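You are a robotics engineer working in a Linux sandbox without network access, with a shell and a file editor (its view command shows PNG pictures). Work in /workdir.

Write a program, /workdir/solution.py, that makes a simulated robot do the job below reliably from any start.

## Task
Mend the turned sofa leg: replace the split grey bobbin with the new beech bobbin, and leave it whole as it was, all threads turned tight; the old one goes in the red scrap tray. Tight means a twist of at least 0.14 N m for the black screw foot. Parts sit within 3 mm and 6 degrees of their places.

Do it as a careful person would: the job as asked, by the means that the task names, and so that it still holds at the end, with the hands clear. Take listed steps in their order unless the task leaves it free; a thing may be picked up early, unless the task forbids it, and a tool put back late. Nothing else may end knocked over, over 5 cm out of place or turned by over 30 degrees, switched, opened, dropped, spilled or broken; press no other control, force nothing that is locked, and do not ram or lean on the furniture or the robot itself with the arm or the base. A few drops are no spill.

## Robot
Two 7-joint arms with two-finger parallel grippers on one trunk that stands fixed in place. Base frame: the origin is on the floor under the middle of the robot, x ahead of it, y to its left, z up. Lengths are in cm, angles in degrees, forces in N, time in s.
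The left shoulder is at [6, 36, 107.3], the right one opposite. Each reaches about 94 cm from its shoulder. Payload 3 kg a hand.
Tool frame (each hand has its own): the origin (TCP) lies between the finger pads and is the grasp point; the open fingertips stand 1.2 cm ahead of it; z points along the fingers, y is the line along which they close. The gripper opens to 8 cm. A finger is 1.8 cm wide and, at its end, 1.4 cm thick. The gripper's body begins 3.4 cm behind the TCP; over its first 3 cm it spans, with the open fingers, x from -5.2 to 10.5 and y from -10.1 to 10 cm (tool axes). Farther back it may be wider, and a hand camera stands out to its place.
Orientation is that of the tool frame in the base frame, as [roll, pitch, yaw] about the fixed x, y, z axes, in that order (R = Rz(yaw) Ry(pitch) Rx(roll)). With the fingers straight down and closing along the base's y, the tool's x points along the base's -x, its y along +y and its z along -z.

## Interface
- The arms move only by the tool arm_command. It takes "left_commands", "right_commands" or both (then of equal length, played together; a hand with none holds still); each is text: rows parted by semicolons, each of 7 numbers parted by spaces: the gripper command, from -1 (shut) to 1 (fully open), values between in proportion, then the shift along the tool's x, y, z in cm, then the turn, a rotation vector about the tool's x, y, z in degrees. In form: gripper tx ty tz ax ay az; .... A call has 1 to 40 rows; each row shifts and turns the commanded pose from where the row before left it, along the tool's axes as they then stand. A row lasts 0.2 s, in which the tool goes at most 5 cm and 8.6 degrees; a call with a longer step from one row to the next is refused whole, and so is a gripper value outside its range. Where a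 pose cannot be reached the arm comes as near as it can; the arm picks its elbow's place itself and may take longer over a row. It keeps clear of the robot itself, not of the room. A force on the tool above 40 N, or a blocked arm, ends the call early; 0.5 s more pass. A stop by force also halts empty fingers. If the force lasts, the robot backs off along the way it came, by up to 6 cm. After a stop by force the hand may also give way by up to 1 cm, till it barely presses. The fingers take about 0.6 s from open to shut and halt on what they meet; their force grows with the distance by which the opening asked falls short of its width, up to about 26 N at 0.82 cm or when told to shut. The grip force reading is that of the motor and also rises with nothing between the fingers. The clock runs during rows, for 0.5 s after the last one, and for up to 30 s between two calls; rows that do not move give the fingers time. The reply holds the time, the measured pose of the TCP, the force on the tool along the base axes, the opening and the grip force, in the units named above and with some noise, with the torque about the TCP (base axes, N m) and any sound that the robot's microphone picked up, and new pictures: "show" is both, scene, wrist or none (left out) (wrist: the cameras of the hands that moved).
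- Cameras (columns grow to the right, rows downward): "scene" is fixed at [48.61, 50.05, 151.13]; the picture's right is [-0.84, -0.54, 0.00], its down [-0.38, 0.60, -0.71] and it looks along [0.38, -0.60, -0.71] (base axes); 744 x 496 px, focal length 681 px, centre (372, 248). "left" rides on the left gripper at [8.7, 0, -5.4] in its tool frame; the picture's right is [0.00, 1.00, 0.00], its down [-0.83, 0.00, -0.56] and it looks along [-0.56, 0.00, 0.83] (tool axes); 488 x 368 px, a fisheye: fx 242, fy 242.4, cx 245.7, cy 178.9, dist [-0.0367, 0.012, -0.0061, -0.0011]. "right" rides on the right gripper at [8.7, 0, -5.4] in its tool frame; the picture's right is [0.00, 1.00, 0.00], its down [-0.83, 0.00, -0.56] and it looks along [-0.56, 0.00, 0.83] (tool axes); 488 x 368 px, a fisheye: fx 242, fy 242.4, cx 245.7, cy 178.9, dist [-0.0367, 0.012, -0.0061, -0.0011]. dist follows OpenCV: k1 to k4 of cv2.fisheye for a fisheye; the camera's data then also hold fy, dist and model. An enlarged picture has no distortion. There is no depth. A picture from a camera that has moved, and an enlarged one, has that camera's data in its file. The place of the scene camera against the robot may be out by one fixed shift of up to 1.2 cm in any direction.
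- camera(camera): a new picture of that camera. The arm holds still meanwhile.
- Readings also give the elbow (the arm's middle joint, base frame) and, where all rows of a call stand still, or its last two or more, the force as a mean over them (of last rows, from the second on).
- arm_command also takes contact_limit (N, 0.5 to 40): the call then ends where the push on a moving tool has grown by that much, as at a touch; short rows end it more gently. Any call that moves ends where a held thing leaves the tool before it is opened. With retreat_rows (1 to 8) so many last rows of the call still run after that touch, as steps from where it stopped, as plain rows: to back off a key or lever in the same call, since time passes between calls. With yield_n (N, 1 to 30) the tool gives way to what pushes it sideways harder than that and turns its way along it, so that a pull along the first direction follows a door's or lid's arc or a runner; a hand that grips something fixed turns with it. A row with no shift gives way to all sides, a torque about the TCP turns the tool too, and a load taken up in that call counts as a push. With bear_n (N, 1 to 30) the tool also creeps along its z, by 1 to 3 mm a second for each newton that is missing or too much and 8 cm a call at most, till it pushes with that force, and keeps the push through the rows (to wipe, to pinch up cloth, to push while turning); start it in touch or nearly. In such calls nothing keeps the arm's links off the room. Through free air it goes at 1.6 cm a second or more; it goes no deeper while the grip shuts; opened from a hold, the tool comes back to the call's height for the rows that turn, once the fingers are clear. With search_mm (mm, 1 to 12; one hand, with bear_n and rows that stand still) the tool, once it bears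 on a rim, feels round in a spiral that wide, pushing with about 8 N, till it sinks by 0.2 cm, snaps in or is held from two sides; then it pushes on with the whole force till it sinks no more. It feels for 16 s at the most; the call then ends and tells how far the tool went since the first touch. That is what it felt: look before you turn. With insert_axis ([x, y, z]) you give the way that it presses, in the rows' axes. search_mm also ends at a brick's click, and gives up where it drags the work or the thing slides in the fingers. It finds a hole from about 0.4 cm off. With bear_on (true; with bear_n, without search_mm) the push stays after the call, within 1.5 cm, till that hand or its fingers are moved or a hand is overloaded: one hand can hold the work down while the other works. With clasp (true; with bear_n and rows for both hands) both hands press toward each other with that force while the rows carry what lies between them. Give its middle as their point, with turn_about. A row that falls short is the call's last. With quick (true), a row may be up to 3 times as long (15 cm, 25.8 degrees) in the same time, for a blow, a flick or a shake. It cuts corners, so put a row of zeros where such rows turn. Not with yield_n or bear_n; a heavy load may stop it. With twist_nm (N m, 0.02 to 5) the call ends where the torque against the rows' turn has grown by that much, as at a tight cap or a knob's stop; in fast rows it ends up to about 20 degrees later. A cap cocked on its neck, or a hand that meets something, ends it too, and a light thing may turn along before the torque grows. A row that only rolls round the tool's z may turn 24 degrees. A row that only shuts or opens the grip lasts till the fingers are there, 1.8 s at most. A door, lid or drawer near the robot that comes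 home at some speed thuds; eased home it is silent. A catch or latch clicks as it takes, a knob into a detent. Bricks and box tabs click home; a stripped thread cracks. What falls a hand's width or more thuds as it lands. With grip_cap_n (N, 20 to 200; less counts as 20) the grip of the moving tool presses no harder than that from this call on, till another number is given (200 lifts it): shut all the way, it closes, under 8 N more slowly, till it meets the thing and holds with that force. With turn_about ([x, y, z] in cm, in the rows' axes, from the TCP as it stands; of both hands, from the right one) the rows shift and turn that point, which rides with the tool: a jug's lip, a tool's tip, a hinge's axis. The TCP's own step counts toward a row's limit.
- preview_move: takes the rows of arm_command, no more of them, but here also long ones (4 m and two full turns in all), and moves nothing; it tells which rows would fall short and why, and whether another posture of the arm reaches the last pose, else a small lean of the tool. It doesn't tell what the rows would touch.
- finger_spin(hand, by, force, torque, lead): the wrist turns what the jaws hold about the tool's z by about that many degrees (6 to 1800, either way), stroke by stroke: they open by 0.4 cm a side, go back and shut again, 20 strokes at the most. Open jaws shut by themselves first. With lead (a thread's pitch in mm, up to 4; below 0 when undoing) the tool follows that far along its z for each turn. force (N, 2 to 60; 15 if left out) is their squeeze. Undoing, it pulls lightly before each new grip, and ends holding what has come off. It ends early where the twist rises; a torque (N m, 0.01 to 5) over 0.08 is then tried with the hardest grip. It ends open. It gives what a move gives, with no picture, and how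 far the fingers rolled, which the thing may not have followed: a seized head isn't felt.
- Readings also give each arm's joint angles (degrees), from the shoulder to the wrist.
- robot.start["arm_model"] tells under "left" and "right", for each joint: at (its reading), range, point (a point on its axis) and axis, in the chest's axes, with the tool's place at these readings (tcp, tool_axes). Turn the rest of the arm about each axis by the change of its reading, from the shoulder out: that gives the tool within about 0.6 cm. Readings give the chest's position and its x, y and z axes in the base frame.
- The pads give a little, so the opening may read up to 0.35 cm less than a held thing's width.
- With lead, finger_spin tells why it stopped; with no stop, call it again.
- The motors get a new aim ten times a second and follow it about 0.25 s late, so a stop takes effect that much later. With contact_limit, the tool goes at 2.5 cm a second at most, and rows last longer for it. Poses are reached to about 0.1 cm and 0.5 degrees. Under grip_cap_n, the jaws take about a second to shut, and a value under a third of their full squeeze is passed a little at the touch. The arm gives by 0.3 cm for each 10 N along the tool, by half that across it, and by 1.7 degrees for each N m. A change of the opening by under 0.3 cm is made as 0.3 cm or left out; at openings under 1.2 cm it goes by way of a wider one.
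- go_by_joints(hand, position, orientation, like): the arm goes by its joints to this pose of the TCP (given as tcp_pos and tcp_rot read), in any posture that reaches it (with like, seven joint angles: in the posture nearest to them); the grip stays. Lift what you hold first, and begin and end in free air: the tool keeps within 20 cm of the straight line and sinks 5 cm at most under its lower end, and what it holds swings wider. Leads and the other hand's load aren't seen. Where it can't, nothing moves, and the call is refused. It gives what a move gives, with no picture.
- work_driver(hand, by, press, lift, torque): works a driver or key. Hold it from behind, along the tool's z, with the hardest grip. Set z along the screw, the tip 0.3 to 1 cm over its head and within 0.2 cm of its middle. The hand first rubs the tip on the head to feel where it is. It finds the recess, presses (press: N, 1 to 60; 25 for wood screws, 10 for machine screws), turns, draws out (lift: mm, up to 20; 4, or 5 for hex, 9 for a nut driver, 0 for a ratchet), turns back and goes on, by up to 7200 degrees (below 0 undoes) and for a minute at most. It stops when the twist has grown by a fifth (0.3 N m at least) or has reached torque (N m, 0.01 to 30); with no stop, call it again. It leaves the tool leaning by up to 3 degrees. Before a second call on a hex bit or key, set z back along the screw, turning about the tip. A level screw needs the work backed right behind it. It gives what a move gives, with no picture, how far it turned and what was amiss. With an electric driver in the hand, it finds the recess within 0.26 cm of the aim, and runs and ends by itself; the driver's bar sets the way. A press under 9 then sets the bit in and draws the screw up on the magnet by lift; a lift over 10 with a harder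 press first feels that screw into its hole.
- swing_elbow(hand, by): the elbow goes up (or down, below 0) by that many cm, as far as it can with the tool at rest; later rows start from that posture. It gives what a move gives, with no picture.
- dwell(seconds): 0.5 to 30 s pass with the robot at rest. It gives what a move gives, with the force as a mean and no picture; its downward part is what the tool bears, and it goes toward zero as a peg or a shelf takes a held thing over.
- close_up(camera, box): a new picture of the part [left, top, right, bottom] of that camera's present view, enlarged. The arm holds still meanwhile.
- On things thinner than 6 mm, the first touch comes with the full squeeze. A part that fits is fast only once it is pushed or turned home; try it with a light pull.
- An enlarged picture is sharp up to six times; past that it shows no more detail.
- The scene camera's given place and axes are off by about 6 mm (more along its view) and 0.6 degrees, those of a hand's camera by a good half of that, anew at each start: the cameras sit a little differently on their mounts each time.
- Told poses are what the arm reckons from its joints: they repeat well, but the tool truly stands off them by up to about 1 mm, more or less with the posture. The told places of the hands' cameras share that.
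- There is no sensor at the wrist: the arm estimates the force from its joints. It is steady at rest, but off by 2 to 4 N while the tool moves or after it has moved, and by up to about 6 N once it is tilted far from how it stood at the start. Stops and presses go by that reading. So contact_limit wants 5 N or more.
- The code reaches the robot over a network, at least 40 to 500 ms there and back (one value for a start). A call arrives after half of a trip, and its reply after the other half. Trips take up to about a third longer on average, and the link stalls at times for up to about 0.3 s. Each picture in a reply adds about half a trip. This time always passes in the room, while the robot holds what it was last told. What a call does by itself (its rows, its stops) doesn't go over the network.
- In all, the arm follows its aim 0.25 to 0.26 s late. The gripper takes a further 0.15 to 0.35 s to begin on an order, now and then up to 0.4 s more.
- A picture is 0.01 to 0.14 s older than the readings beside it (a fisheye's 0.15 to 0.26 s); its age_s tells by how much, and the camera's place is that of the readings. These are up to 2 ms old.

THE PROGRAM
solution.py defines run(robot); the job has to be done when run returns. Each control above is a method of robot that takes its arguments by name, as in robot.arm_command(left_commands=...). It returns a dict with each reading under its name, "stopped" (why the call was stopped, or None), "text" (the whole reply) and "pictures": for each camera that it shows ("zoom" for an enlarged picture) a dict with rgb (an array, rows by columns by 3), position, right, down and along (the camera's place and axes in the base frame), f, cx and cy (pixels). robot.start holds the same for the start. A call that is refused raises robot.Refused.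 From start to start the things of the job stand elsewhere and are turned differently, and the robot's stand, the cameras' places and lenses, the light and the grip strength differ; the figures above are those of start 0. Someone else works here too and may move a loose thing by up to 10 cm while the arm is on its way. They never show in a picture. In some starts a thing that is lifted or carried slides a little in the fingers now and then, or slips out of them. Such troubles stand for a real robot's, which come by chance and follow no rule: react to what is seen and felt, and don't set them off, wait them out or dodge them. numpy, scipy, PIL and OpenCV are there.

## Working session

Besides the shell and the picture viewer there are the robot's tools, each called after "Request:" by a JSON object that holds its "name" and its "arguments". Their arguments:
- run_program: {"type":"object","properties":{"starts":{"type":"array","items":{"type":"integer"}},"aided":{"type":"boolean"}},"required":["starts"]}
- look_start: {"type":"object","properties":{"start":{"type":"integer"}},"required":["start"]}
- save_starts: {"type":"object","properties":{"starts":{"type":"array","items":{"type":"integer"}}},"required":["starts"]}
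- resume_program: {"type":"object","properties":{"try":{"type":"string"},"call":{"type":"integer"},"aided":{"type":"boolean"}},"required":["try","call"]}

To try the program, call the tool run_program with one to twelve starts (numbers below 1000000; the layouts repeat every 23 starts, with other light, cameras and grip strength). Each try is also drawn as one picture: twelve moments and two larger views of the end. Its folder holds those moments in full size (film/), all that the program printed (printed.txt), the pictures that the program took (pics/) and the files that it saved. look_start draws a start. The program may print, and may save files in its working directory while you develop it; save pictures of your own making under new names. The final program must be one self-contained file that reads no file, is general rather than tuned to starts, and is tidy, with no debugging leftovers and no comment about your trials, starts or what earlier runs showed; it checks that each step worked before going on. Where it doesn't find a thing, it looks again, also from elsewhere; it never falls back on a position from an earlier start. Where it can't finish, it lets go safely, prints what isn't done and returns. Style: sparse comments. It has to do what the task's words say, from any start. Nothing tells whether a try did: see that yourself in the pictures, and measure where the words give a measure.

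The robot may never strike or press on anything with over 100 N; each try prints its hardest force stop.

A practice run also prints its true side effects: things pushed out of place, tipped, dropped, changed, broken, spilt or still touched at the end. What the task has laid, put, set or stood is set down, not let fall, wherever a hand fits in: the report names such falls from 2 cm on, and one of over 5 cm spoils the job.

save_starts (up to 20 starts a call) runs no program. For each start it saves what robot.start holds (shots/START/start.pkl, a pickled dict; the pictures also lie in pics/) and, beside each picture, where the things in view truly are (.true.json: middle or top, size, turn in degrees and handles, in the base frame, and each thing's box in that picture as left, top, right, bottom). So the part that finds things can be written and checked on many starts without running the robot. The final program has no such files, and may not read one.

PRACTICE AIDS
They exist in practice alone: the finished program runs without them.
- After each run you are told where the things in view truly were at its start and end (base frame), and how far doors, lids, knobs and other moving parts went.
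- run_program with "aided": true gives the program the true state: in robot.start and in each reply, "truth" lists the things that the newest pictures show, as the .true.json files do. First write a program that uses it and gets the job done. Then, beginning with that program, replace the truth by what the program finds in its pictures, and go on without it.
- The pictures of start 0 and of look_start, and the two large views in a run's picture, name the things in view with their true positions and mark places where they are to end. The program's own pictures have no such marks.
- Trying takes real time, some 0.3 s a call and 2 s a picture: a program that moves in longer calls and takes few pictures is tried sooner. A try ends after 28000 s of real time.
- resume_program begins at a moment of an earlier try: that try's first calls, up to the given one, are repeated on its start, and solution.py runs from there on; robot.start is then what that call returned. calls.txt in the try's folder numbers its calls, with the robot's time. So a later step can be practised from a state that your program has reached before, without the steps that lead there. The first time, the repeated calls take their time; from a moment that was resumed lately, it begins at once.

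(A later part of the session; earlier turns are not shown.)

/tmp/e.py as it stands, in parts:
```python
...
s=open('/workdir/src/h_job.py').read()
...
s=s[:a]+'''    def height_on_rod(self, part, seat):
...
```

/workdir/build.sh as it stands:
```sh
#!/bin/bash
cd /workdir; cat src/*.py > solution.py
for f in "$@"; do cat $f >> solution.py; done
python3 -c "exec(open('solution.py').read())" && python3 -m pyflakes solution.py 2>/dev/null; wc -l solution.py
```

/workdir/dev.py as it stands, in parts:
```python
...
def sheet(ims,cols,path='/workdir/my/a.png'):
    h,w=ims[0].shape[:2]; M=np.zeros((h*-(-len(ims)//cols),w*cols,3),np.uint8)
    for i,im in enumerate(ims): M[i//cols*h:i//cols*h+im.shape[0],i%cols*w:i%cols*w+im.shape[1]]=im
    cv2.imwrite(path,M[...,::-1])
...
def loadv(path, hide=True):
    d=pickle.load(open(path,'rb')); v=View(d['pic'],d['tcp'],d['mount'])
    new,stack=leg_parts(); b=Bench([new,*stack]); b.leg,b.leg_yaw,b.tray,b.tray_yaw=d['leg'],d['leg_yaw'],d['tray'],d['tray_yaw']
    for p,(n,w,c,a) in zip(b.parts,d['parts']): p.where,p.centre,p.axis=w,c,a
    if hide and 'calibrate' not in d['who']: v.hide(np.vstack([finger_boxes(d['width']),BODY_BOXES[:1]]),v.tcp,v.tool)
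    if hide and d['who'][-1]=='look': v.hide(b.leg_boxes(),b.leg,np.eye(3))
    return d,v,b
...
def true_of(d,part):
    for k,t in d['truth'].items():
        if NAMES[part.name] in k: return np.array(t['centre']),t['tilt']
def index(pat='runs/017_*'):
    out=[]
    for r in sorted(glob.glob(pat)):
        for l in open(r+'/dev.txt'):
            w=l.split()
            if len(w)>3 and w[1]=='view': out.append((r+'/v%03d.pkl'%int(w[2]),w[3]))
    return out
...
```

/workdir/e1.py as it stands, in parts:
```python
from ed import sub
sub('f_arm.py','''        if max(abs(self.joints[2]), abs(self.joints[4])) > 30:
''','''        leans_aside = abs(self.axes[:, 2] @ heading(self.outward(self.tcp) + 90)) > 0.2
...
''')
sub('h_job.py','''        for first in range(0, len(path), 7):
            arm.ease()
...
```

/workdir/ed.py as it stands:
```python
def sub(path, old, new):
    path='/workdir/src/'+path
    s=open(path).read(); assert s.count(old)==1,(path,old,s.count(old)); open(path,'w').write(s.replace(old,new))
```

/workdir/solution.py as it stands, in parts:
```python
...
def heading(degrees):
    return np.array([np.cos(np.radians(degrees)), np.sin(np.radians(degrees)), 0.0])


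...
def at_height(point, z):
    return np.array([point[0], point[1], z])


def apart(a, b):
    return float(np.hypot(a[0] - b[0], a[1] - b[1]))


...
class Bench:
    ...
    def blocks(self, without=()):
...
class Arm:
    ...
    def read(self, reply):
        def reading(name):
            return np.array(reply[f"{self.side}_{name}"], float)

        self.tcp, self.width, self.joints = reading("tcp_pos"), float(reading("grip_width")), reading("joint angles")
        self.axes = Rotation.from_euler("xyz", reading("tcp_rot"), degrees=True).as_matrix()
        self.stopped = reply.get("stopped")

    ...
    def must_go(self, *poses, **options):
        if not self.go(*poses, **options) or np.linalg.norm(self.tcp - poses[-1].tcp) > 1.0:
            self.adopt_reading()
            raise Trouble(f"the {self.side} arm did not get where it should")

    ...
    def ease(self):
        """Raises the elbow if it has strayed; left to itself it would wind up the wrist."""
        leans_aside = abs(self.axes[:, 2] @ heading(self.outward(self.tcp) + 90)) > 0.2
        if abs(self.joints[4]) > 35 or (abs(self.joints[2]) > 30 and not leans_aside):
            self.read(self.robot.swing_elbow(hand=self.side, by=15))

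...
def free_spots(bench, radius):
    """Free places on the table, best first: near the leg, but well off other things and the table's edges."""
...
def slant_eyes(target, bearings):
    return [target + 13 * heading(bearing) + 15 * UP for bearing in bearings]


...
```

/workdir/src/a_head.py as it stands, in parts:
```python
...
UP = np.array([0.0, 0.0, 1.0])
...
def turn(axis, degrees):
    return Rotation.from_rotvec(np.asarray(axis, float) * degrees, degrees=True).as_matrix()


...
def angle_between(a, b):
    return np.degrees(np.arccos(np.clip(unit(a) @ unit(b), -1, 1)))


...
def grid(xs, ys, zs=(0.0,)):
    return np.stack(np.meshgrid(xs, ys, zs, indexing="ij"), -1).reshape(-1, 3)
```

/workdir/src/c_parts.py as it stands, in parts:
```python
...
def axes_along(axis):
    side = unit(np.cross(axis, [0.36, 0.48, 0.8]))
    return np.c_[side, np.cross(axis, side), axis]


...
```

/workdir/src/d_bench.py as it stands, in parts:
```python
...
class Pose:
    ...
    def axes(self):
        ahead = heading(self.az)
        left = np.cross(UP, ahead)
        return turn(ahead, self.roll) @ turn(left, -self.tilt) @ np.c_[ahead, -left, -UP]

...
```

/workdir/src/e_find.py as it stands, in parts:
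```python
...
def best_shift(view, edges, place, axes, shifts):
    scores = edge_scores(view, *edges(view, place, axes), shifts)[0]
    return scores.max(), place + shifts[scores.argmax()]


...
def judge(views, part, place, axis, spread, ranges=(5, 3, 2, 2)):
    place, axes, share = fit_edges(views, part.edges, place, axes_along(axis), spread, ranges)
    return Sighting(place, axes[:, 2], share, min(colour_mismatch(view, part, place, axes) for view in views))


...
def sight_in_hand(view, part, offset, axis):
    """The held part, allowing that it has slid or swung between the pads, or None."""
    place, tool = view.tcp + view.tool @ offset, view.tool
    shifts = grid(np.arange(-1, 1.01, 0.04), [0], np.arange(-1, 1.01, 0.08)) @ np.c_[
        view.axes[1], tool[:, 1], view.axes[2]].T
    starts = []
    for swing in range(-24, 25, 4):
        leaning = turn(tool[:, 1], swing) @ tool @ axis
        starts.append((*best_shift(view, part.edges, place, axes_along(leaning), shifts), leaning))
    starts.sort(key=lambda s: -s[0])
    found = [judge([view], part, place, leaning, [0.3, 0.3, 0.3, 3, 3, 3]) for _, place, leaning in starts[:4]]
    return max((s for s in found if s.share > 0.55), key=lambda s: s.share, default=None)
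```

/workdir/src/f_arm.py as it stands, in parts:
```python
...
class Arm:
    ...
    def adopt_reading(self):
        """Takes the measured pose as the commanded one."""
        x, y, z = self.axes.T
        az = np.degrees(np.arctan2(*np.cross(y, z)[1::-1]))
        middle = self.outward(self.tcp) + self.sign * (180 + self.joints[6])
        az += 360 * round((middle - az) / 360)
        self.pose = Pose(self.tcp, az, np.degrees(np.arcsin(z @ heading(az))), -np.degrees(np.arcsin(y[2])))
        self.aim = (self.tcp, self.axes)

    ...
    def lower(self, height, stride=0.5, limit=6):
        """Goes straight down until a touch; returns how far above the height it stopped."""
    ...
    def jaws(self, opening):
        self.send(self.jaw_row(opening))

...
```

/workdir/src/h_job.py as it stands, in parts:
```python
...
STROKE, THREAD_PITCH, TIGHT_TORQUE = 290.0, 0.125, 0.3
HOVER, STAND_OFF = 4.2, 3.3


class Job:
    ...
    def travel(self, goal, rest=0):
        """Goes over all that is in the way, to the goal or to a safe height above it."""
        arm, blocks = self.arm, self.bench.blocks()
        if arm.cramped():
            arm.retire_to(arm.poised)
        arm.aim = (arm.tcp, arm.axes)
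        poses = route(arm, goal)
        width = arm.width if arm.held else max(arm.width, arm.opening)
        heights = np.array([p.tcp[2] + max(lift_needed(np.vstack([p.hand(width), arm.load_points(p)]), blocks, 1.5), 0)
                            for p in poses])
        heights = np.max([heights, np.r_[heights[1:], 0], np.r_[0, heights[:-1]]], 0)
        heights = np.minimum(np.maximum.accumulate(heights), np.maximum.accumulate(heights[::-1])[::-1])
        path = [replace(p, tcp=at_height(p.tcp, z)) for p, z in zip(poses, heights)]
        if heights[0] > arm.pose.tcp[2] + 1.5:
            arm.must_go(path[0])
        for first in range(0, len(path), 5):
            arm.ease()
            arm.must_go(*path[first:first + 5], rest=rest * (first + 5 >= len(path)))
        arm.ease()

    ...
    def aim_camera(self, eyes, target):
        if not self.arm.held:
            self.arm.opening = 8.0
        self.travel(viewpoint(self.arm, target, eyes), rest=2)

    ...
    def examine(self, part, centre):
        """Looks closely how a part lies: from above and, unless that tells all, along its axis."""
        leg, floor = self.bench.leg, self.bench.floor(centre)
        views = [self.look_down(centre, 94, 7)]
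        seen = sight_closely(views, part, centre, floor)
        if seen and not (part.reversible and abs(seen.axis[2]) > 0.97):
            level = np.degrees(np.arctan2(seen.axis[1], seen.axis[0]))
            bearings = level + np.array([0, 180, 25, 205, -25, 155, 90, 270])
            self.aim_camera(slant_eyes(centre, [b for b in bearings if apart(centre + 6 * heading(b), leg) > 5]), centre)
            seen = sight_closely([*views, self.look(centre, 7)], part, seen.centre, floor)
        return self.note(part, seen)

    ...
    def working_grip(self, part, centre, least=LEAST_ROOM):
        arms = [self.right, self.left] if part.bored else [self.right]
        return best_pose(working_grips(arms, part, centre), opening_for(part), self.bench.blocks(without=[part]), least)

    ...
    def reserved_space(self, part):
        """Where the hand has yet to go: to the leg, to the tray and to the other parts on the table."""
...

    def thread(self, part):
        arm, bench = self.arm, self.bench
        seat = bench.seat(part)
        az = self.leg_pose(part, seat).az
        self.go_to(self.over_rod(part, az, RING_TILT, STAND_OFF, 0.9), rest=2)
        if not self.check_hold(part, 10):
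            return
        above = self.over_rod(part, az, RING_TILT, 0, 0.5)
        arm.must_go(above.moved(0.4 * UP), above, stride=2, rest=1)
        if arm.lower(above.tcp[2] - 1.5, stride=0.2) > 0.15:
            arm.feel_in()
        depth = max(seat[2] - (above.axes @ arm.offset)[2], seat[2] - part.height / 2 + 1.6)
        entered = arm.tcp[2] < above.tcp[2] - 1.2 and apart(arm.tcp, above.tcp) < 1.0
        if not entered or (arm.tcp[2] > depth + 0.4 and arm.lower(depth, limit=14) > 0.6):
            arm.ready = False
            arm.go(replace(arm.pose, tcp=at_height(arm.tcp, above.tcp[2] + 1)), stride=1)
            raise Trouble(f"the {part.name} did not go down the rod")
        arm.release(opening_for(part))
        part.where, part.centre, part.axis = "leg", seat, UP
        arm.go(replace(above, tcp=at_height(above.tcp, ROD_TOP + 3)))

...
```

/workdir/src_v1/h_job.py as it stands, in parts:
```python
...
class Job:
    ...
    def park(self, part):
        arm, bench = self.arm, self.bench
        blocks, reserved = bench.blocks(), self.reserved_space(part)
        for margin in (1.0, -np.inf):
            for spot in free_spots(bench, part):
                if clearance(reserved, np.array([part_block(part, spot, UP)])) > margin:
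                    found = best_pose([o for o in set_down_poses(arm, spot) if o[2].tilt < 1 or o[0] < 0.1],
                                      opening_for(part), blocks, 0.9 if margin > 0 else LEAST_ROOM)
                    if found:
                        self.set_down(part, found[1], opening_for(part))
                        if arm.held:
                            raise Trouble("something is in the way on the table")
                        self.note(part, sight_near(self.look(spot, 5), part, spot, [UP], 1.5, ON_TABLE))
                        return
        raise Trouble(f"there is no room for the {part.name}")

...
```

```bash
cd /workdir && grep -h sight_in_hand runs/0[34]*/dev.txt | awk '{for(i=1;i<=NF;i++) if($i=="tilt") t=$(i+1); n=$3; c[n" "t]++} END{for(k in c) print k, c[k]}' | sort -k1,1 -k2,2n | tr '\n' ';'; echo; grep -H -A4 -E "sight_in_hand (new|collar|baluster|bead|ferrule).*tilt ([3-9]|[1-9][0-9]) " runs/0[34]*/dev.txt | cut -c6-200 | grep -v -E "STATE|pick_up" | head -70
```

```text
baluster 0 30;baluster 1 26;baluster 2 3;bead 0 13;bead 1 36;bead 2 5;bead 4 3;bead 7 1;bead 11 1;bead 179 1;collar 0 47;collar 1 13;ferrule 0 47;ferrule 1 11;foot 0 39;foot 1 19;new 0 31;new 1 34;new 5 1;new 7 2;
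032_start205/dev.txt: 388.1     sight_in_hand bead [73.35 -9.68 85.64] ax[-0.09  0.15  0.98] share 0.93 mis 0.84 err [-0.05  0.02  0.04] tilt 11 0.7s
032_start205/dev.txt- 388.1 park bead right call 198
032_start205/dev.txt- 388.1 set_down bead [67.91 -0.56 74.96] az30 t39 r0    right call 198
032_start205/dev.txt- 396.3    -> None w 4.67 [67.95 -0.54 79.08]

032_start207/dev.txt: 358.0     sight_in_hand bead [73.32 -0.01 85.53] ax[-0.05  0.1   0.99] share 0.95 mis 1.08 err [ 0.02 -0.01  0.03] tilt 7 0.7s
032_start207/dev.txt- 377.9     camera_mount (array([ 8.47, -0.02, -5.43]), 0.97)

032_start209/dev.txt: 452.1     sight_in_hand bead [73.51  2.96 85.79] ax[0.02 0.06 1.  ] share 0.90 mis 0.76 err [ 0.01 -0.04 -0.01] tilt 4 0.7s
032_start209/dev.txt- 473.5     sight_near ferrule [67.92  9.51 73.35] ax[0.01 0.   1.  ] share 0.88 mis 0.05 err [-0.08  0.01 -0.15] tilt 0 0.9s

041_start228/dev.txt: 415.3     sight_in_hand bead [73.34 -9.78 85.63] ax[-0.02  0.06  1.  ] share 0.94 mis 1.05 err [ 0.04 -0.08  0.03] tilt 4 0.8s
041_start228/dev.txt- 427.9     sight_near ferrule [ 68.05 -15.5   73.51] ax[ 0.01 -0.    1.  ] share 0.83 mis 0.24 err [-0.05  0.    0.01] tilt 0 1.1s

045_start246/dev.txt: 585.4     sight_in_hand bead [73.42 -0.09 85.53] ax[-0.03  0.07  1.  ] share 0.94 mis 0.84 err [0.02 0.01 0.03] tilt 4 0.8s
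045_start246/dev.txt- 603.1     sight_near ferrule [68.07 -5.54 73.47] ax[0.01 0.01 1.  ] share 0.89 mis 0.02 err [-0.03 -0.04 -0.03] tilt 0 1.0s

046_start243/dev.txt: 324.4     sight_in_hand new bobbin [73.53 -0.04 85.78] ax[-0.13 -0.05  0.99] share 0.56 mis 0.23 err [ 0.03 -0.04 -0.52] tilt 5 0.8s
046_start243/dev.txt- 332.3    call 173 arm_command stopped:  (right hand): the force on the tool changed by as much as  [76.42, 1.47, 82.71]
046_start243/dev.txt- 335.1    call 175 arm_command stopped:  (right hand): the force on the tool changed by as much as  [76.42, 1.47, 83.28]
046_start243/dev.txt- 336.9 TROUBLE in thread the new bobbin did not go down the rod

046_start243/dev.txt: 371.4     sight_in_hand new bobbin None true [73.5  0.  86.3] tilt 7 0.5s
046_start243/dev.txt- 378.2    call 200 arm_command stopped:  (right hand): the force on the tool changed by as much as  [76.47, 1.45, 83.9]
046_start243/dev.txt- 381.0    call 202 arm_command stopped:  (right hand): the force on the tool changed by as much as  [76.47, 1.44, 83.92]
046_start243/dev.txt- 382.6 TROUBLE in thread the new bobbin did not go down the rod
046_start243/dev.txt- 382.6 look_round right call 203

046_start243/dev.txt: 527.0     sight_in_hand new bobbin [73.5  -0.01 86.25] ax[0.04 0.06 1.  ] share 0.59 mis 0.31 err [-0.   -0.01 -0.05] tilt 7 0.7s
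046_start243/dev.txt- 533.9    call 276 arm_command stopped:  (right hand): the force on the tool changed by as much as  [76.42, 1.53, 84.01]
046_start243/dev.txt- 536.7    call 278 arm_command stopped:  (right hand): the force on the tool changed by as much as  [76.41, 1.53, 84.05]
046_start243/dev.txt- 538.2 TROUBLE in thread the new bobbin did not go down the rod
```

```bash
cd /workdir && cat > t29.py <<'E'
from dev import *
ims=[]
for n in (16,19,34,37):
    d,v,b=loadv('runs/046_start243/v%03d.pkl'%n)
    ims.append(cv2.resize(v.rgb.astype(np.uint8),None,fx=0.8,fy=0.8))
sheet(ims,2)
E
python3 t29.py; cat res.sh; cat sc7.py
```

```text
#!/bin/bash
# res.sh RUN CALL [extra files]
cd /workdir; run=$1; call=$2; shift 2
python3 -c "
import base64;print('_RESUME =',repr(base64.b64encode(open('runs/$run/state%04d.pkl'%$call,'rb').read())))" > /tmp/resume_blob.py
./build.sh devhook.py /tmp/resume_blob.py "$@"
_S['cap'] = 60
```

View /workdir/my/a.png

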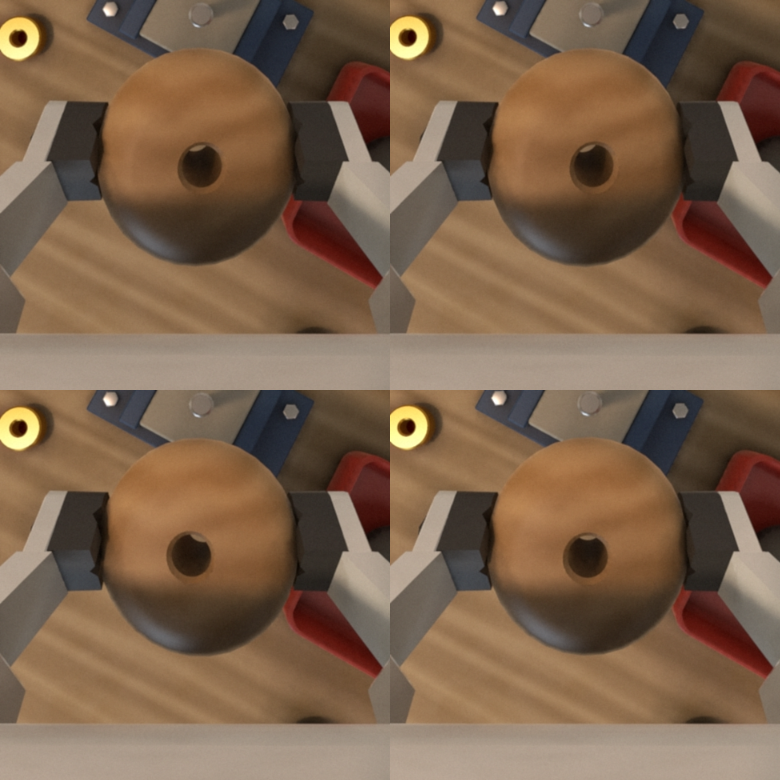

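```bash
cd /workdir && python3 - <<'E'
from ed import sub
sub('h_job.py','''        if not entered or (arm.tcp[2] > depth + 0.4 and arm.lower(depth, limit=14) > 0.6):
''','''        if not (entered and self.slide_down(part, depth)):
''')
sub('h_job.py','''    def thread(self, part):
''','''    def slide_down(self, part, depth):
        """Takes the held part down the rod; if it binds, a lighter hold lets the rod set it straight."""
        arm = self.arm
        for opening in (0, 2 * part.radius - 0.3):
            arm.opening = opening
            if arm.tcp[2] < depth + 0.4 or arm.lower(depth, limit=14) < 0.6:
                return True
            arm.jaws(2 * part.radius - 0.3)
        arm.jaws(0)
        return False

    def thread(self, part):
''')
E
./res.sh 046_start243 191 sc7.py
```

```text
1555 solution.py
```

Request:
{"name": "resume_program", "arguments": {"try": "046_start243", "call": 191, "aided": true}}

```text
start 243: the program ran to its end; ended at 426 s after 35 calls; force stops 0; side effects: none; picture: runs/047_start243/film.png
truly, at the start (base frame, cm): new beech bobbin middle [59.1, 0.6, 74.2], turned -14.0 degrees; dark leg collar middle [76.5, 1.5, 77.8], turned -90.0 degrees; grey leg baluster middle [76.5, 1.5, 79.6], turned -90.0 degrees; white leg bead middle [76.5, 1.5, 81.5], turned -90.0 degrees; brass leg ferrule middle [76.5, 1.5, 82.6], turned -90.0 degrees; black screw foot middle [76.5, 1.5, 84.1], turned -90.0 degrees; split grey bobbin middle [76.5, 1.5, 76.0], turned -90.0 degrees; scrap tray top [73.6, -12.3, 73.4], turned -90.0 degrees; green velvet swatch middle [64.0, 28.8, 74.4], turned -90.0 degrees; teal corduroy swatch middle [62.0, 36.4, 74.4], turned -90.0 degrees; brass post cap middle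 [60.0, 42.8, 73.6], turned -90.0 degrees; ribbed card rest middle [72.0, 32.6, 73.6], turned -90.0 degrees; red canvas swatch middle [78.0, 28.8, 74.4], turned -90.0 degrees; brass post cap middle [60.0, 47.6, 73.6], turned -90.0 degrees; blue twill swatch middle [78.2, 36.4, 74.4], turned -90.0 degrees; sample book back board middle [74.2, 45.2, 76.0], turned -90.0 degrees
truly, at the end (base frame, cm): new beech bobbin middle [76.5, 1.5, 76.0], turned -6.0 degrees; dark leg collar middle [76.5, 1.5, 77.8], turned -89.0 degrees; grey leg baluster middle [62.1, -13.1, 74.3], turned -137.0 degrees; white leg bead middle [65.1, 12.5, 73.6], turned -108.0 degrees; brass leg ferrule middle [70.3, 10.2, 73.5], turned -123.0 degrees; black screw foot middle [66.4, 5.0, 73.9], turned 71.0 degrees; split grey bobbin middle [73.5, -12.4, 74.6], turned -162.0 degrees; scrap tray top [73.6, -12.3, 73.4], turned -90.0 degrees; red scrap tray middle [73.6, -12.3, 74.4], turned -90.0 degrees; brass post cap middle [60.0, 42.8, 73.6], turned -90.0 degrees; teal corduroy swatch middle [62.0, 36.4, 74.4], turned -90.0 degrees; sofa leg leaflet middle [99.2, 1.5, 86.3], turned -90.0 degrees; brass post cap middle [60.0, 47.6, 73.6], turned -90.0 degrees; green velvet swatch middle [64.0, 28.8, 74.4], turned -90.0 degrees; pink linen swatch middle [63.3, 54.0, 74.4], turned -90.0 degrees
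CAPPED
clock 425.5
```

```bash
cd /workdir && cut -c1-170 runs/047_start243/dev.txt | head -20; head -18 runs/047_start243/joints.txt | cut -c1-170
```

```text
 364.5 STATE 191 new bobbin hand leg
 364.5 thread new bobbin right call 0
 371.2   view 1 thread/check_hold call 6
 371.2     sight_in_hand new bobbin None true [73.5  0.  86.2] tilt 6 0.9s
 377.1    call 8 arm_command stopped:  (right hand): the force on the tool changed by as much as  [76.42, 1.41, 84.76]
 379.0    call 9 arm_command stopped:  (right hand): the force on the tool changed by as much as  [76.45, 1.49, 83.64]
 381.9    call 11 arm_command stopped:  (right hand): the force on the tool changed by as much as  [76.45, 1.48, 83.65]
 390.6 STATE 206 collar table leg
 390.6 pick_up collar right call 15
 395.8   view 2 pick_up/look call 19
 395.8     sight_near collar [70.86 18.51 73.5 ] ax[ 0.01 -0.    1.  ] share 0.89 mis 0.12 err [-0.04  0.01 -0.  ] tilt 0 1.0s
 398.3 grasp collar [70.76 18.49 74.7 ] az10 t40 r0  right call 20
 403.8    -> None w 4.24 [70.76 18.38 78.68]
 403.8 STATE 214 collar hand leg
 403.8 thread collar right call 23
 410.5   view 3 thread/check_hold call 28
 410.5     sight_in_hand collar [73.47  0.09 85.69] ax[-0.    0.01  1.  ] share 0.91 mis 0.61 err [-0.03 -0.01 -0.01] tilt 1 0.7s
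 421.8 STATE 224 baluster table leg
 421.8 pick_up baluster right call 33
1 366.4 arm_c r [70.12 -0.85 85.48] err [0.02 0.07 0.08] az31 t40 [  26   43   -4  106  -36  -11 -149] [ 31 -24 125] [ 2  0 -1] 4.64
2 367.5 swing r [70.03 -0.87 85.38] err [-0.07  0.05 -0.02] az31 t40 [  27   43   -4  106  -36  -11 -149] [ 31 -24 125] [ 2  0 -2] 4.64
3 368.7 arm_c r [73.4  -0.05 87.33] err [-0.05  0.03  0.03] az28 t40 [  23   44    0   99  -35   -4 -149] [ 32 -25 124] [-1  0 -1] 4.64
4 369.8 swing r [73.39 -0.02 87.32] err [-0.06  0.06  0.02] az28 t40 [  23   44    0   99  -35   -4 -149] [ 32 -25 124] [ 0  0 -1] 4.64
5 371.2 arm_c r [73.38 -0.02 86.71] err [-0.07  0.06  0.01] az28 t40 [  24   45    0   99  -35   -5 -148] [ 32 -25 124] [ 0  0 -1] 4.64
7 374.4 arm_c r [76.29  1.52 86.31] err [-0.07  0.05  0.01] az28 t40 [  22   50    3   90  -30    0 -155] [ 33 -25 121] [-1  0  0] 4.64
8 377.1 arm_c r [76.42  1.41 84.76] err [ 0.06 -0.06 -0.03] az28 t40 [  22   52    2   89  -30   -1 -154] [ 34 -24 120] [ 1 -2  0] 4.64
9 379.0 arm_c r [76.45  1.49 83.64] err [0.03 0.08 7.14] az28 t40 [  24   54    0   88  -31   -3 -153] [ 34 -24 120] [ 0 -2 -3] 4.64
10 380.2 arm_c r [76.45  1.48 83.66] err [ 0.   -0.01 -0.08] az29 t40 [  22   54    3   88  -32   -2 -155] [ 34 -24 119] [ 3 -2 -5] 4.64
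11 381.9 arm_c r [76.45  1.48 83.65] err [ 0.   -0.01  7.07] az29 t40 [  22   54    3   88  -32   -3 -154] [ 34 -24 119] [-1 -2 -1] 4.64
12 383.5 arm_c r [76.35  1.54 83.65] err [-0.1   0.06  0.  ] az30 t40 [  21   54    4   88  -32   -2 -155] [ 34 -25 119] [ 0 -1  0] 4.74
13 387.3 arm_c r [76.25  1.45 76.49] err [-0.2  -0.03 -0.01] az30 t40 [  23   63    2   82  -33   -6 -154] [ 35 -23 114] [ 2 -4  1] 4.78
14 388.9 arm_c r [76.2   1.55 76.47] err [-0.25  0.07 -0.03] az30 t40 [  23   63    1   82  -33   -6 -154] [ 35 -23 114] [ 2 -2 -1] 6.28
15 390.6 arm_c r [76.23  1.46 87.11] err [-0.13 -0.01  0.01] az28 t40 [  18   49    7   90  -34    1 -152] [ 33 -26 122] [ 2  0 -1] 6.28
16 392.6 arm_c r [73.61  9.95 85.82] err [ 0.04 -0.03  0.04] az19 t40 [  41   54  -11   83  -28    6 -134] [ 30 -17 119] [0 0 0] 5.68
17 394.4 arm_c r [70.82 18.43 79.93] err [ 0.04 -0.07  0.01] az10 t40 [  52   68  -18   65  -25   18 -119] [ 28 -12 112] [ 0 -1  0] 5.68
18 395.8 arm_c r [70.72 18.47 78.95] err [-0.06 -0.03  0.05] az10 t40 [  52   69  -18   64  -25   17 -118] [ 28 -12 111] [0 0 0] 5.68
20 398.3 arm_c r [70.76 18.53 77.95] err [-0.    0.04  0.05] az10 t40 [  52   71  -18   63  -25   17 -118] [ 28 -12 110] [0 0 1] 5.68
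```

```bash
cd /workdir && python3 - <<'E'
from ed import sub
sub('h_job.py','''        for opening in (0, 2 * part.radius - 0.3):
            arm.opening = opening
            if arm.tcp[2] < depth + 0.4 or arm.lower(depth, limit=14) < 0.6:
                return True
            arm.jaws(2 * part.radius - 0.3)
        arm.jaws(0)
        return False
''','''        if arm.tcp[2] < depth + 0.4 or arm.lower(depth, limit=14) < 0.6:
            return True
        arm.jaws(arm.width)
        if arm.lower(depth, limit=14) < 0.6:
            return True
        arm.jaws(0)
        return False
''')
sub('h_job.py','def slide_down(self, part, depth):','def slide_down(self, depth):')
sub('h_job.py','self.slide_down(part, depth)','self.slide_down(depth)')
E
cat > t30.py <<'E'
from dev import *
import sys
from multiprocessing import Pool
def sih2(view, part, offset, axis):
    place, tool = view.tcp + view.tool @ offset, view.tool
    shifts = grid(np.arange(-1, 1.01, 0.04), [0], np.arange(-1, 1.01, 0.08)) @ np.c_[
        view.axes[1], tool[:, 1], view.axes[2]].T
    starts = []
    for swing, roll in product(range(-24, 25, 4), (-7, 0, 7)):
        leaning = turn(tool[:, 1], swing) @ turn(np.cross(tool[:, 1], tool @ axis), roll) @ tool @ axis
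        starts.append((*best_shift(view, part.edges, place, axes_along(leaning), shifts), leaning))
    starts.sort(key=lambda s: -s[0])
    found = [judge([view], part, place, leaning, [0.3, 0.3, 0.3, 3, 3, 3]) for _, place, leaning in starts[:6]]
    return max((s for s in found if s.share > 0.55), key=lambda s: s.share, default=None)
def one(path):
    d,v,b=loadv(path); part=next(p for p in b.parts if p.name==d['held'][0]); t=true_of(d,part)
    if t is None: return None
    out=[]
    for f in (sight_in_hand,sih2):
        t0=time.process_time(); s=f(v,part,*d['held'][1:])
        out.append((np.r_[s.centre-t[0],angle_between(s.axis,UP)-t[1],s.share,time.process_time()-t0] if s else np.full(6,np.nan)))
    return path,part.name,t[1],out
if __name__=='__main__':
    paths=[p for p,w in index('runs/04[156]_*') if w.endswith('check_hold')]
    res=[r for r in Pool(4).map(one,paths) if r]
    for n in sorted({r[1] for r in res}):
        for k in (0,1):
            a=np.array([r[3][k] for r in res if r[1]==n]); print(n,k,len(a),'nan',np.isnan(a[:,0]).sum(),'rms',np.sqrt(np.nanmean(a**2,0)),'max',np.nanmax(abs(a),0))
    for r in res:
        if r[2]>2: print(r)
E
nproc; time python3 t30.py
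```

```text
2
baluster 0 35 nan 0 rms [0.03 0.04 0.1  0.92 0.92 1.03] max [0.07 0.13 0.18 1.9  0.97 1.73]
baluster 1 35 nan 0 rms [0.03 0.04 0.1  0.92 0.92 2.99] max [0.07 0.13 0.18 1.9  0.97 3.82]
bead 0 35 nan 0 rms [ 0.05  0.06  0.05 29.96  0.93  1.01] max [  0.12   0.14   0.12 177.2    0.98   1.27]
bead 1 35 nan 0 rms [ 0.05  0.06  0.05 29.99  0.94  2.95] max [  0.12   0.14   0.12 177.41   0.98   4.19]
collar 0 35 nan 0 rms [0.05 0.05 0.08 0.54 0.91 1.03] max [0.1  0.12 0.23 1.16 0.98 1.44]
collar 1 35 nan 0 rms [0.05 0.05 0.08 0.54 0.91 2.99] max [0.1  0.12 0.23 1.16 0.98 4.1 ]
ferrule 0 35 nan 0 rms [0.05 0.06 0.09 1.71 0.91 1.01] max [0.11 0.15 0.27 5.29 0.98 1.19]
ferrule 1 35 nan 0 rms [0.05 0.06 0.09 1.83 0.91 2.95] max [0.11 0.15 0.27 5.29 0.98 3.75]
foot 0 35 nan 0 rms [0.08 0.07 0.06 1.06 0.93 0.49] max [0.17 0.15 0.13 2.64 0.98 0.73]
foot 1 35 nan 0 rms [0.08 0.07 0.06 1.11 0.93 1.4 ] max [0.17 0.15 0.15 2.64 0.98 1.96]
new bobbin 0 42 nan 1 rms [0.05 0.05 0.11 0.9  0.87 1.  ] max [0.12 0.13 0.52 3.21 0.97 1.39]
new bobbin 1 42 nan 0 rms [0.05 0.05 0.07 0.62 0.89 2.93] max [0.12 0.13 0.22 1.79 0.97 4.51]
('runs/041_start224/v032.pkl', 'bead', 179, [array([  -0.05,    0.14,    0.01, -177.2 ,    0.92,    1.11]), array([  -0.05,    0.14,    0.01, -177.41,    0.93,    3.2 ])])
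('runs/041_start228/v024.pkl', 'bead', 4, [array([ 0.04, -0.08,  0.03, -0.54,  0.94,  0.8 ]), array([ 0.04, -0.08,  0.03, -0.32,  0.96,  2.43])])
('runs/045_start246/v025.pkl', 'bead', 4, [array([0.02, 0.01, 0.03, 0.22, 0.94, 0.88]), array([0.03, 0.01, 0.04, 0.53, 0.95, 2.63])])
('runs/046_start243/v016.pkl', 'new bobbin', 5, [array([ 0.03, -0.04, -0.52,  3.21,  0.56,  1.13]), array([ 0.01, -0.  ,  0.06,  0.45,  0.88,  2.51])])
('runs/046_start243/v019.pkl', 'new bobbin', 7, [array([nan, nan, nan, nan, nan, nan]), array([-0.01,  0.01,  0.  ,  0.1 ,  0.9 ,  2.41])])
('runs/046_start243/v034.pkl', 'new bobbin', 7, [array([-0.  , -0.01, -0.05, -2.64,  0.59,  0.88]), array([ 0.01,  0.03,  0.02, -0.32,  0.82,  2.43])])
real	7m4.117s
user	11m7.484s
sys	2m12.830s
```

```bash
cd /workdir && python3 - <<'E'
from ed import sub
sub('e_find.py','''    for swing in range(-24, 25, 4):
        leaning = turn(tool[:, 1], swing) @ tool @ axis
''','''    for swing, roll in product(range(-24, 25, 4), (-7, 0, 7)):
        leaning = turn(tool[:, 1], swing) @ turn(np.cross(tool[:, 1], tool @ axis), roll) @ tool @ axis
''')
sub('e_find.py','in starts[:4]]','in starts[:6]]')
sub('e_find.py','allowing that it has slid or swung between the pads','allowing that it has slid, swung or rolled between the pads')
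E
./build.sh; awk 'length>120{print FILENAME": "FNR": "$0}' src/*; python3 -m pyflakes solution.py 2>&1 | head; python3 -m pycodestyle --max-line-length=120 solution.py 2>&1 | head -5; grep -n -i -E "trial|start [0-9]|debug|earlier|run showed" solution.py
```

```text
1450 solution.py
src/h_job.py: 96:         self.aim_camera([at_height(point, height) + shift * outward for shift in (0, -3, 3, -6, 6, -10, 10, -15)], target)
src/h_job.py: 201:             self.aim_camera(slant_eyes(centre, [b for b in bearings if apart(centre + 6 * heading(b), leg) > 5]), centre)
src/h_job.py: 299:         blocks, reserved, spots = bench.blocks(), self.reserved_space(part), free_spots(bench, part.radius + 3 * wheeled)
src/h_job.py: 302:             handy = apart(spot, arm.shoulder) < 69 if laid else self.working_grip(part, spot + part.height / 2 * UP, least)
python3.13: No module named pyflakes
python3.13: No module named pycodestyle
```

```bash
cd /workdir && python3 - <<'E'
from ed import sub
sub('h_job.py','''        self.aim_camera([at_height(point, height) + shift * outward for shift in (0, -3, 3, -6, 6, -10, 10, -15)], target)
''','''        eyes = [at_height(point, height) + shift * outward for shift in (0, -3, 3, -6, 6, -10, 10, -15)]
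        self.aim_camera(eyes, target)
''')
sub('h_job.py','''            bearings = level + np.array([0, 180, 25, 205, -25, 155, 90, 270])
            self.aim_camera(slant_eyes(centre, [b for b in bearings if apart(centre + 6 * heading(b), leg) > 5]), centre)
''','''            bearings = level + np.array([0, 180, 25, 205, -25, 155, 90, 270])
            unblocked = [b for b in bearings if apart(centre + 6 * heading(b), leg) > 5]
            self.aim_camera(slant_eyes(centre, unblocked), centre)
''')
sub('h_job.py','''        blocks, reserved, spots = bench.blocks(), self.reserved_space(part), free_spots(bench, part.radius + 3 * wheeled)
''','''        blocks, reserved = bench.blocks(), self.reserved_space(part)
        spots = free_spots(bench, part.radius + 3 * wheeled)
''')
sub('h_job.py','''            handy = apart(spot, arm.shoulder) < 69 if laid else self.working_grip(part, spot + part.height / 2 * UP, least)
''','''            middle = spot + part.height / 2 * UP
            handy = apart(spot, arm.shoulder) < 69 if laid else self.working_grip(part, middle, least)
''')
sub('h_job.py','''        for first in range(0, len(path), 5):
            arm.ease()
            arm.must_go(*path[first:first + 5], rest=rest * (first + 5 >= len(path)))
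''','''        stages = [path[first:first + STAGE_LENGTH] for first in range(0, len(path), STAGE_LENGTH)]
        for stage in stages:
            arm.ease()
            arm.must_go(*stage, rest=rest if stage is stages[-1] else 0)
''')
sub('h_job.py','''HOVER, STAND_OFF = 4.2, 3.3
''','''HOVER, STAND_OFF, STAGE_LENGTH = 4.2, 3.3, 5
''')
E
./build.sh; awk 'length>120{print FILENAME": "FNR": "$0}' src/*; cat > unused.py <<'E'
import ast,re,collections
s=open('solution.py').read(); t=ast.parse(s)
names=set()
for n in ast.walk(t):
    if isinstance(n,(ast.FunctionDef,ast.ClassDef)): names.add(n.name)
    if isinstance(n,(ast.Import,ast.ImportFrom)): names|={a.asname or a.name for a in n.names}
    if isinstance(n,ast.Name) and isinstance(n.ctx,ast.Store): names.add(n.id)
    if isinstance(n,ast.Attribute) and isinstance(n.ctx,ast.Store): names.add(n.attr)
print([n for n in names if len(re.findall(r'\b'+n+r'\b',s))<2])
for f in ast.walk(t):
    if isinstance(f,ast.FunctionDef):
        st={n.id for n in ast.walk(f) if isinstance(n,ast.Name) and isinstance(n.ctx,ast.Store)}|{a.arg for a in f.args.args}
        ld={n.id for n in ast.walk(f) if isinstance(n,ast.Name) and isinstance(n.ctx,ast.Load)}
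        u=st-ld-{'_','self'}
        if u: print(f.name,u)
E
python3 unused.py
```

```text
1455 solution.py
['__post_init__']
adopt_reading {'x'}
```

```bash
cd /workdir && python3 - <<'E'
from ed import sub
sub('f_arm.py','        x, y, z = self.axes.T\n','        _, y, z = self.axes.T\n')
E
./build.sh devhook.py
```

```text
1558 solution.py
```

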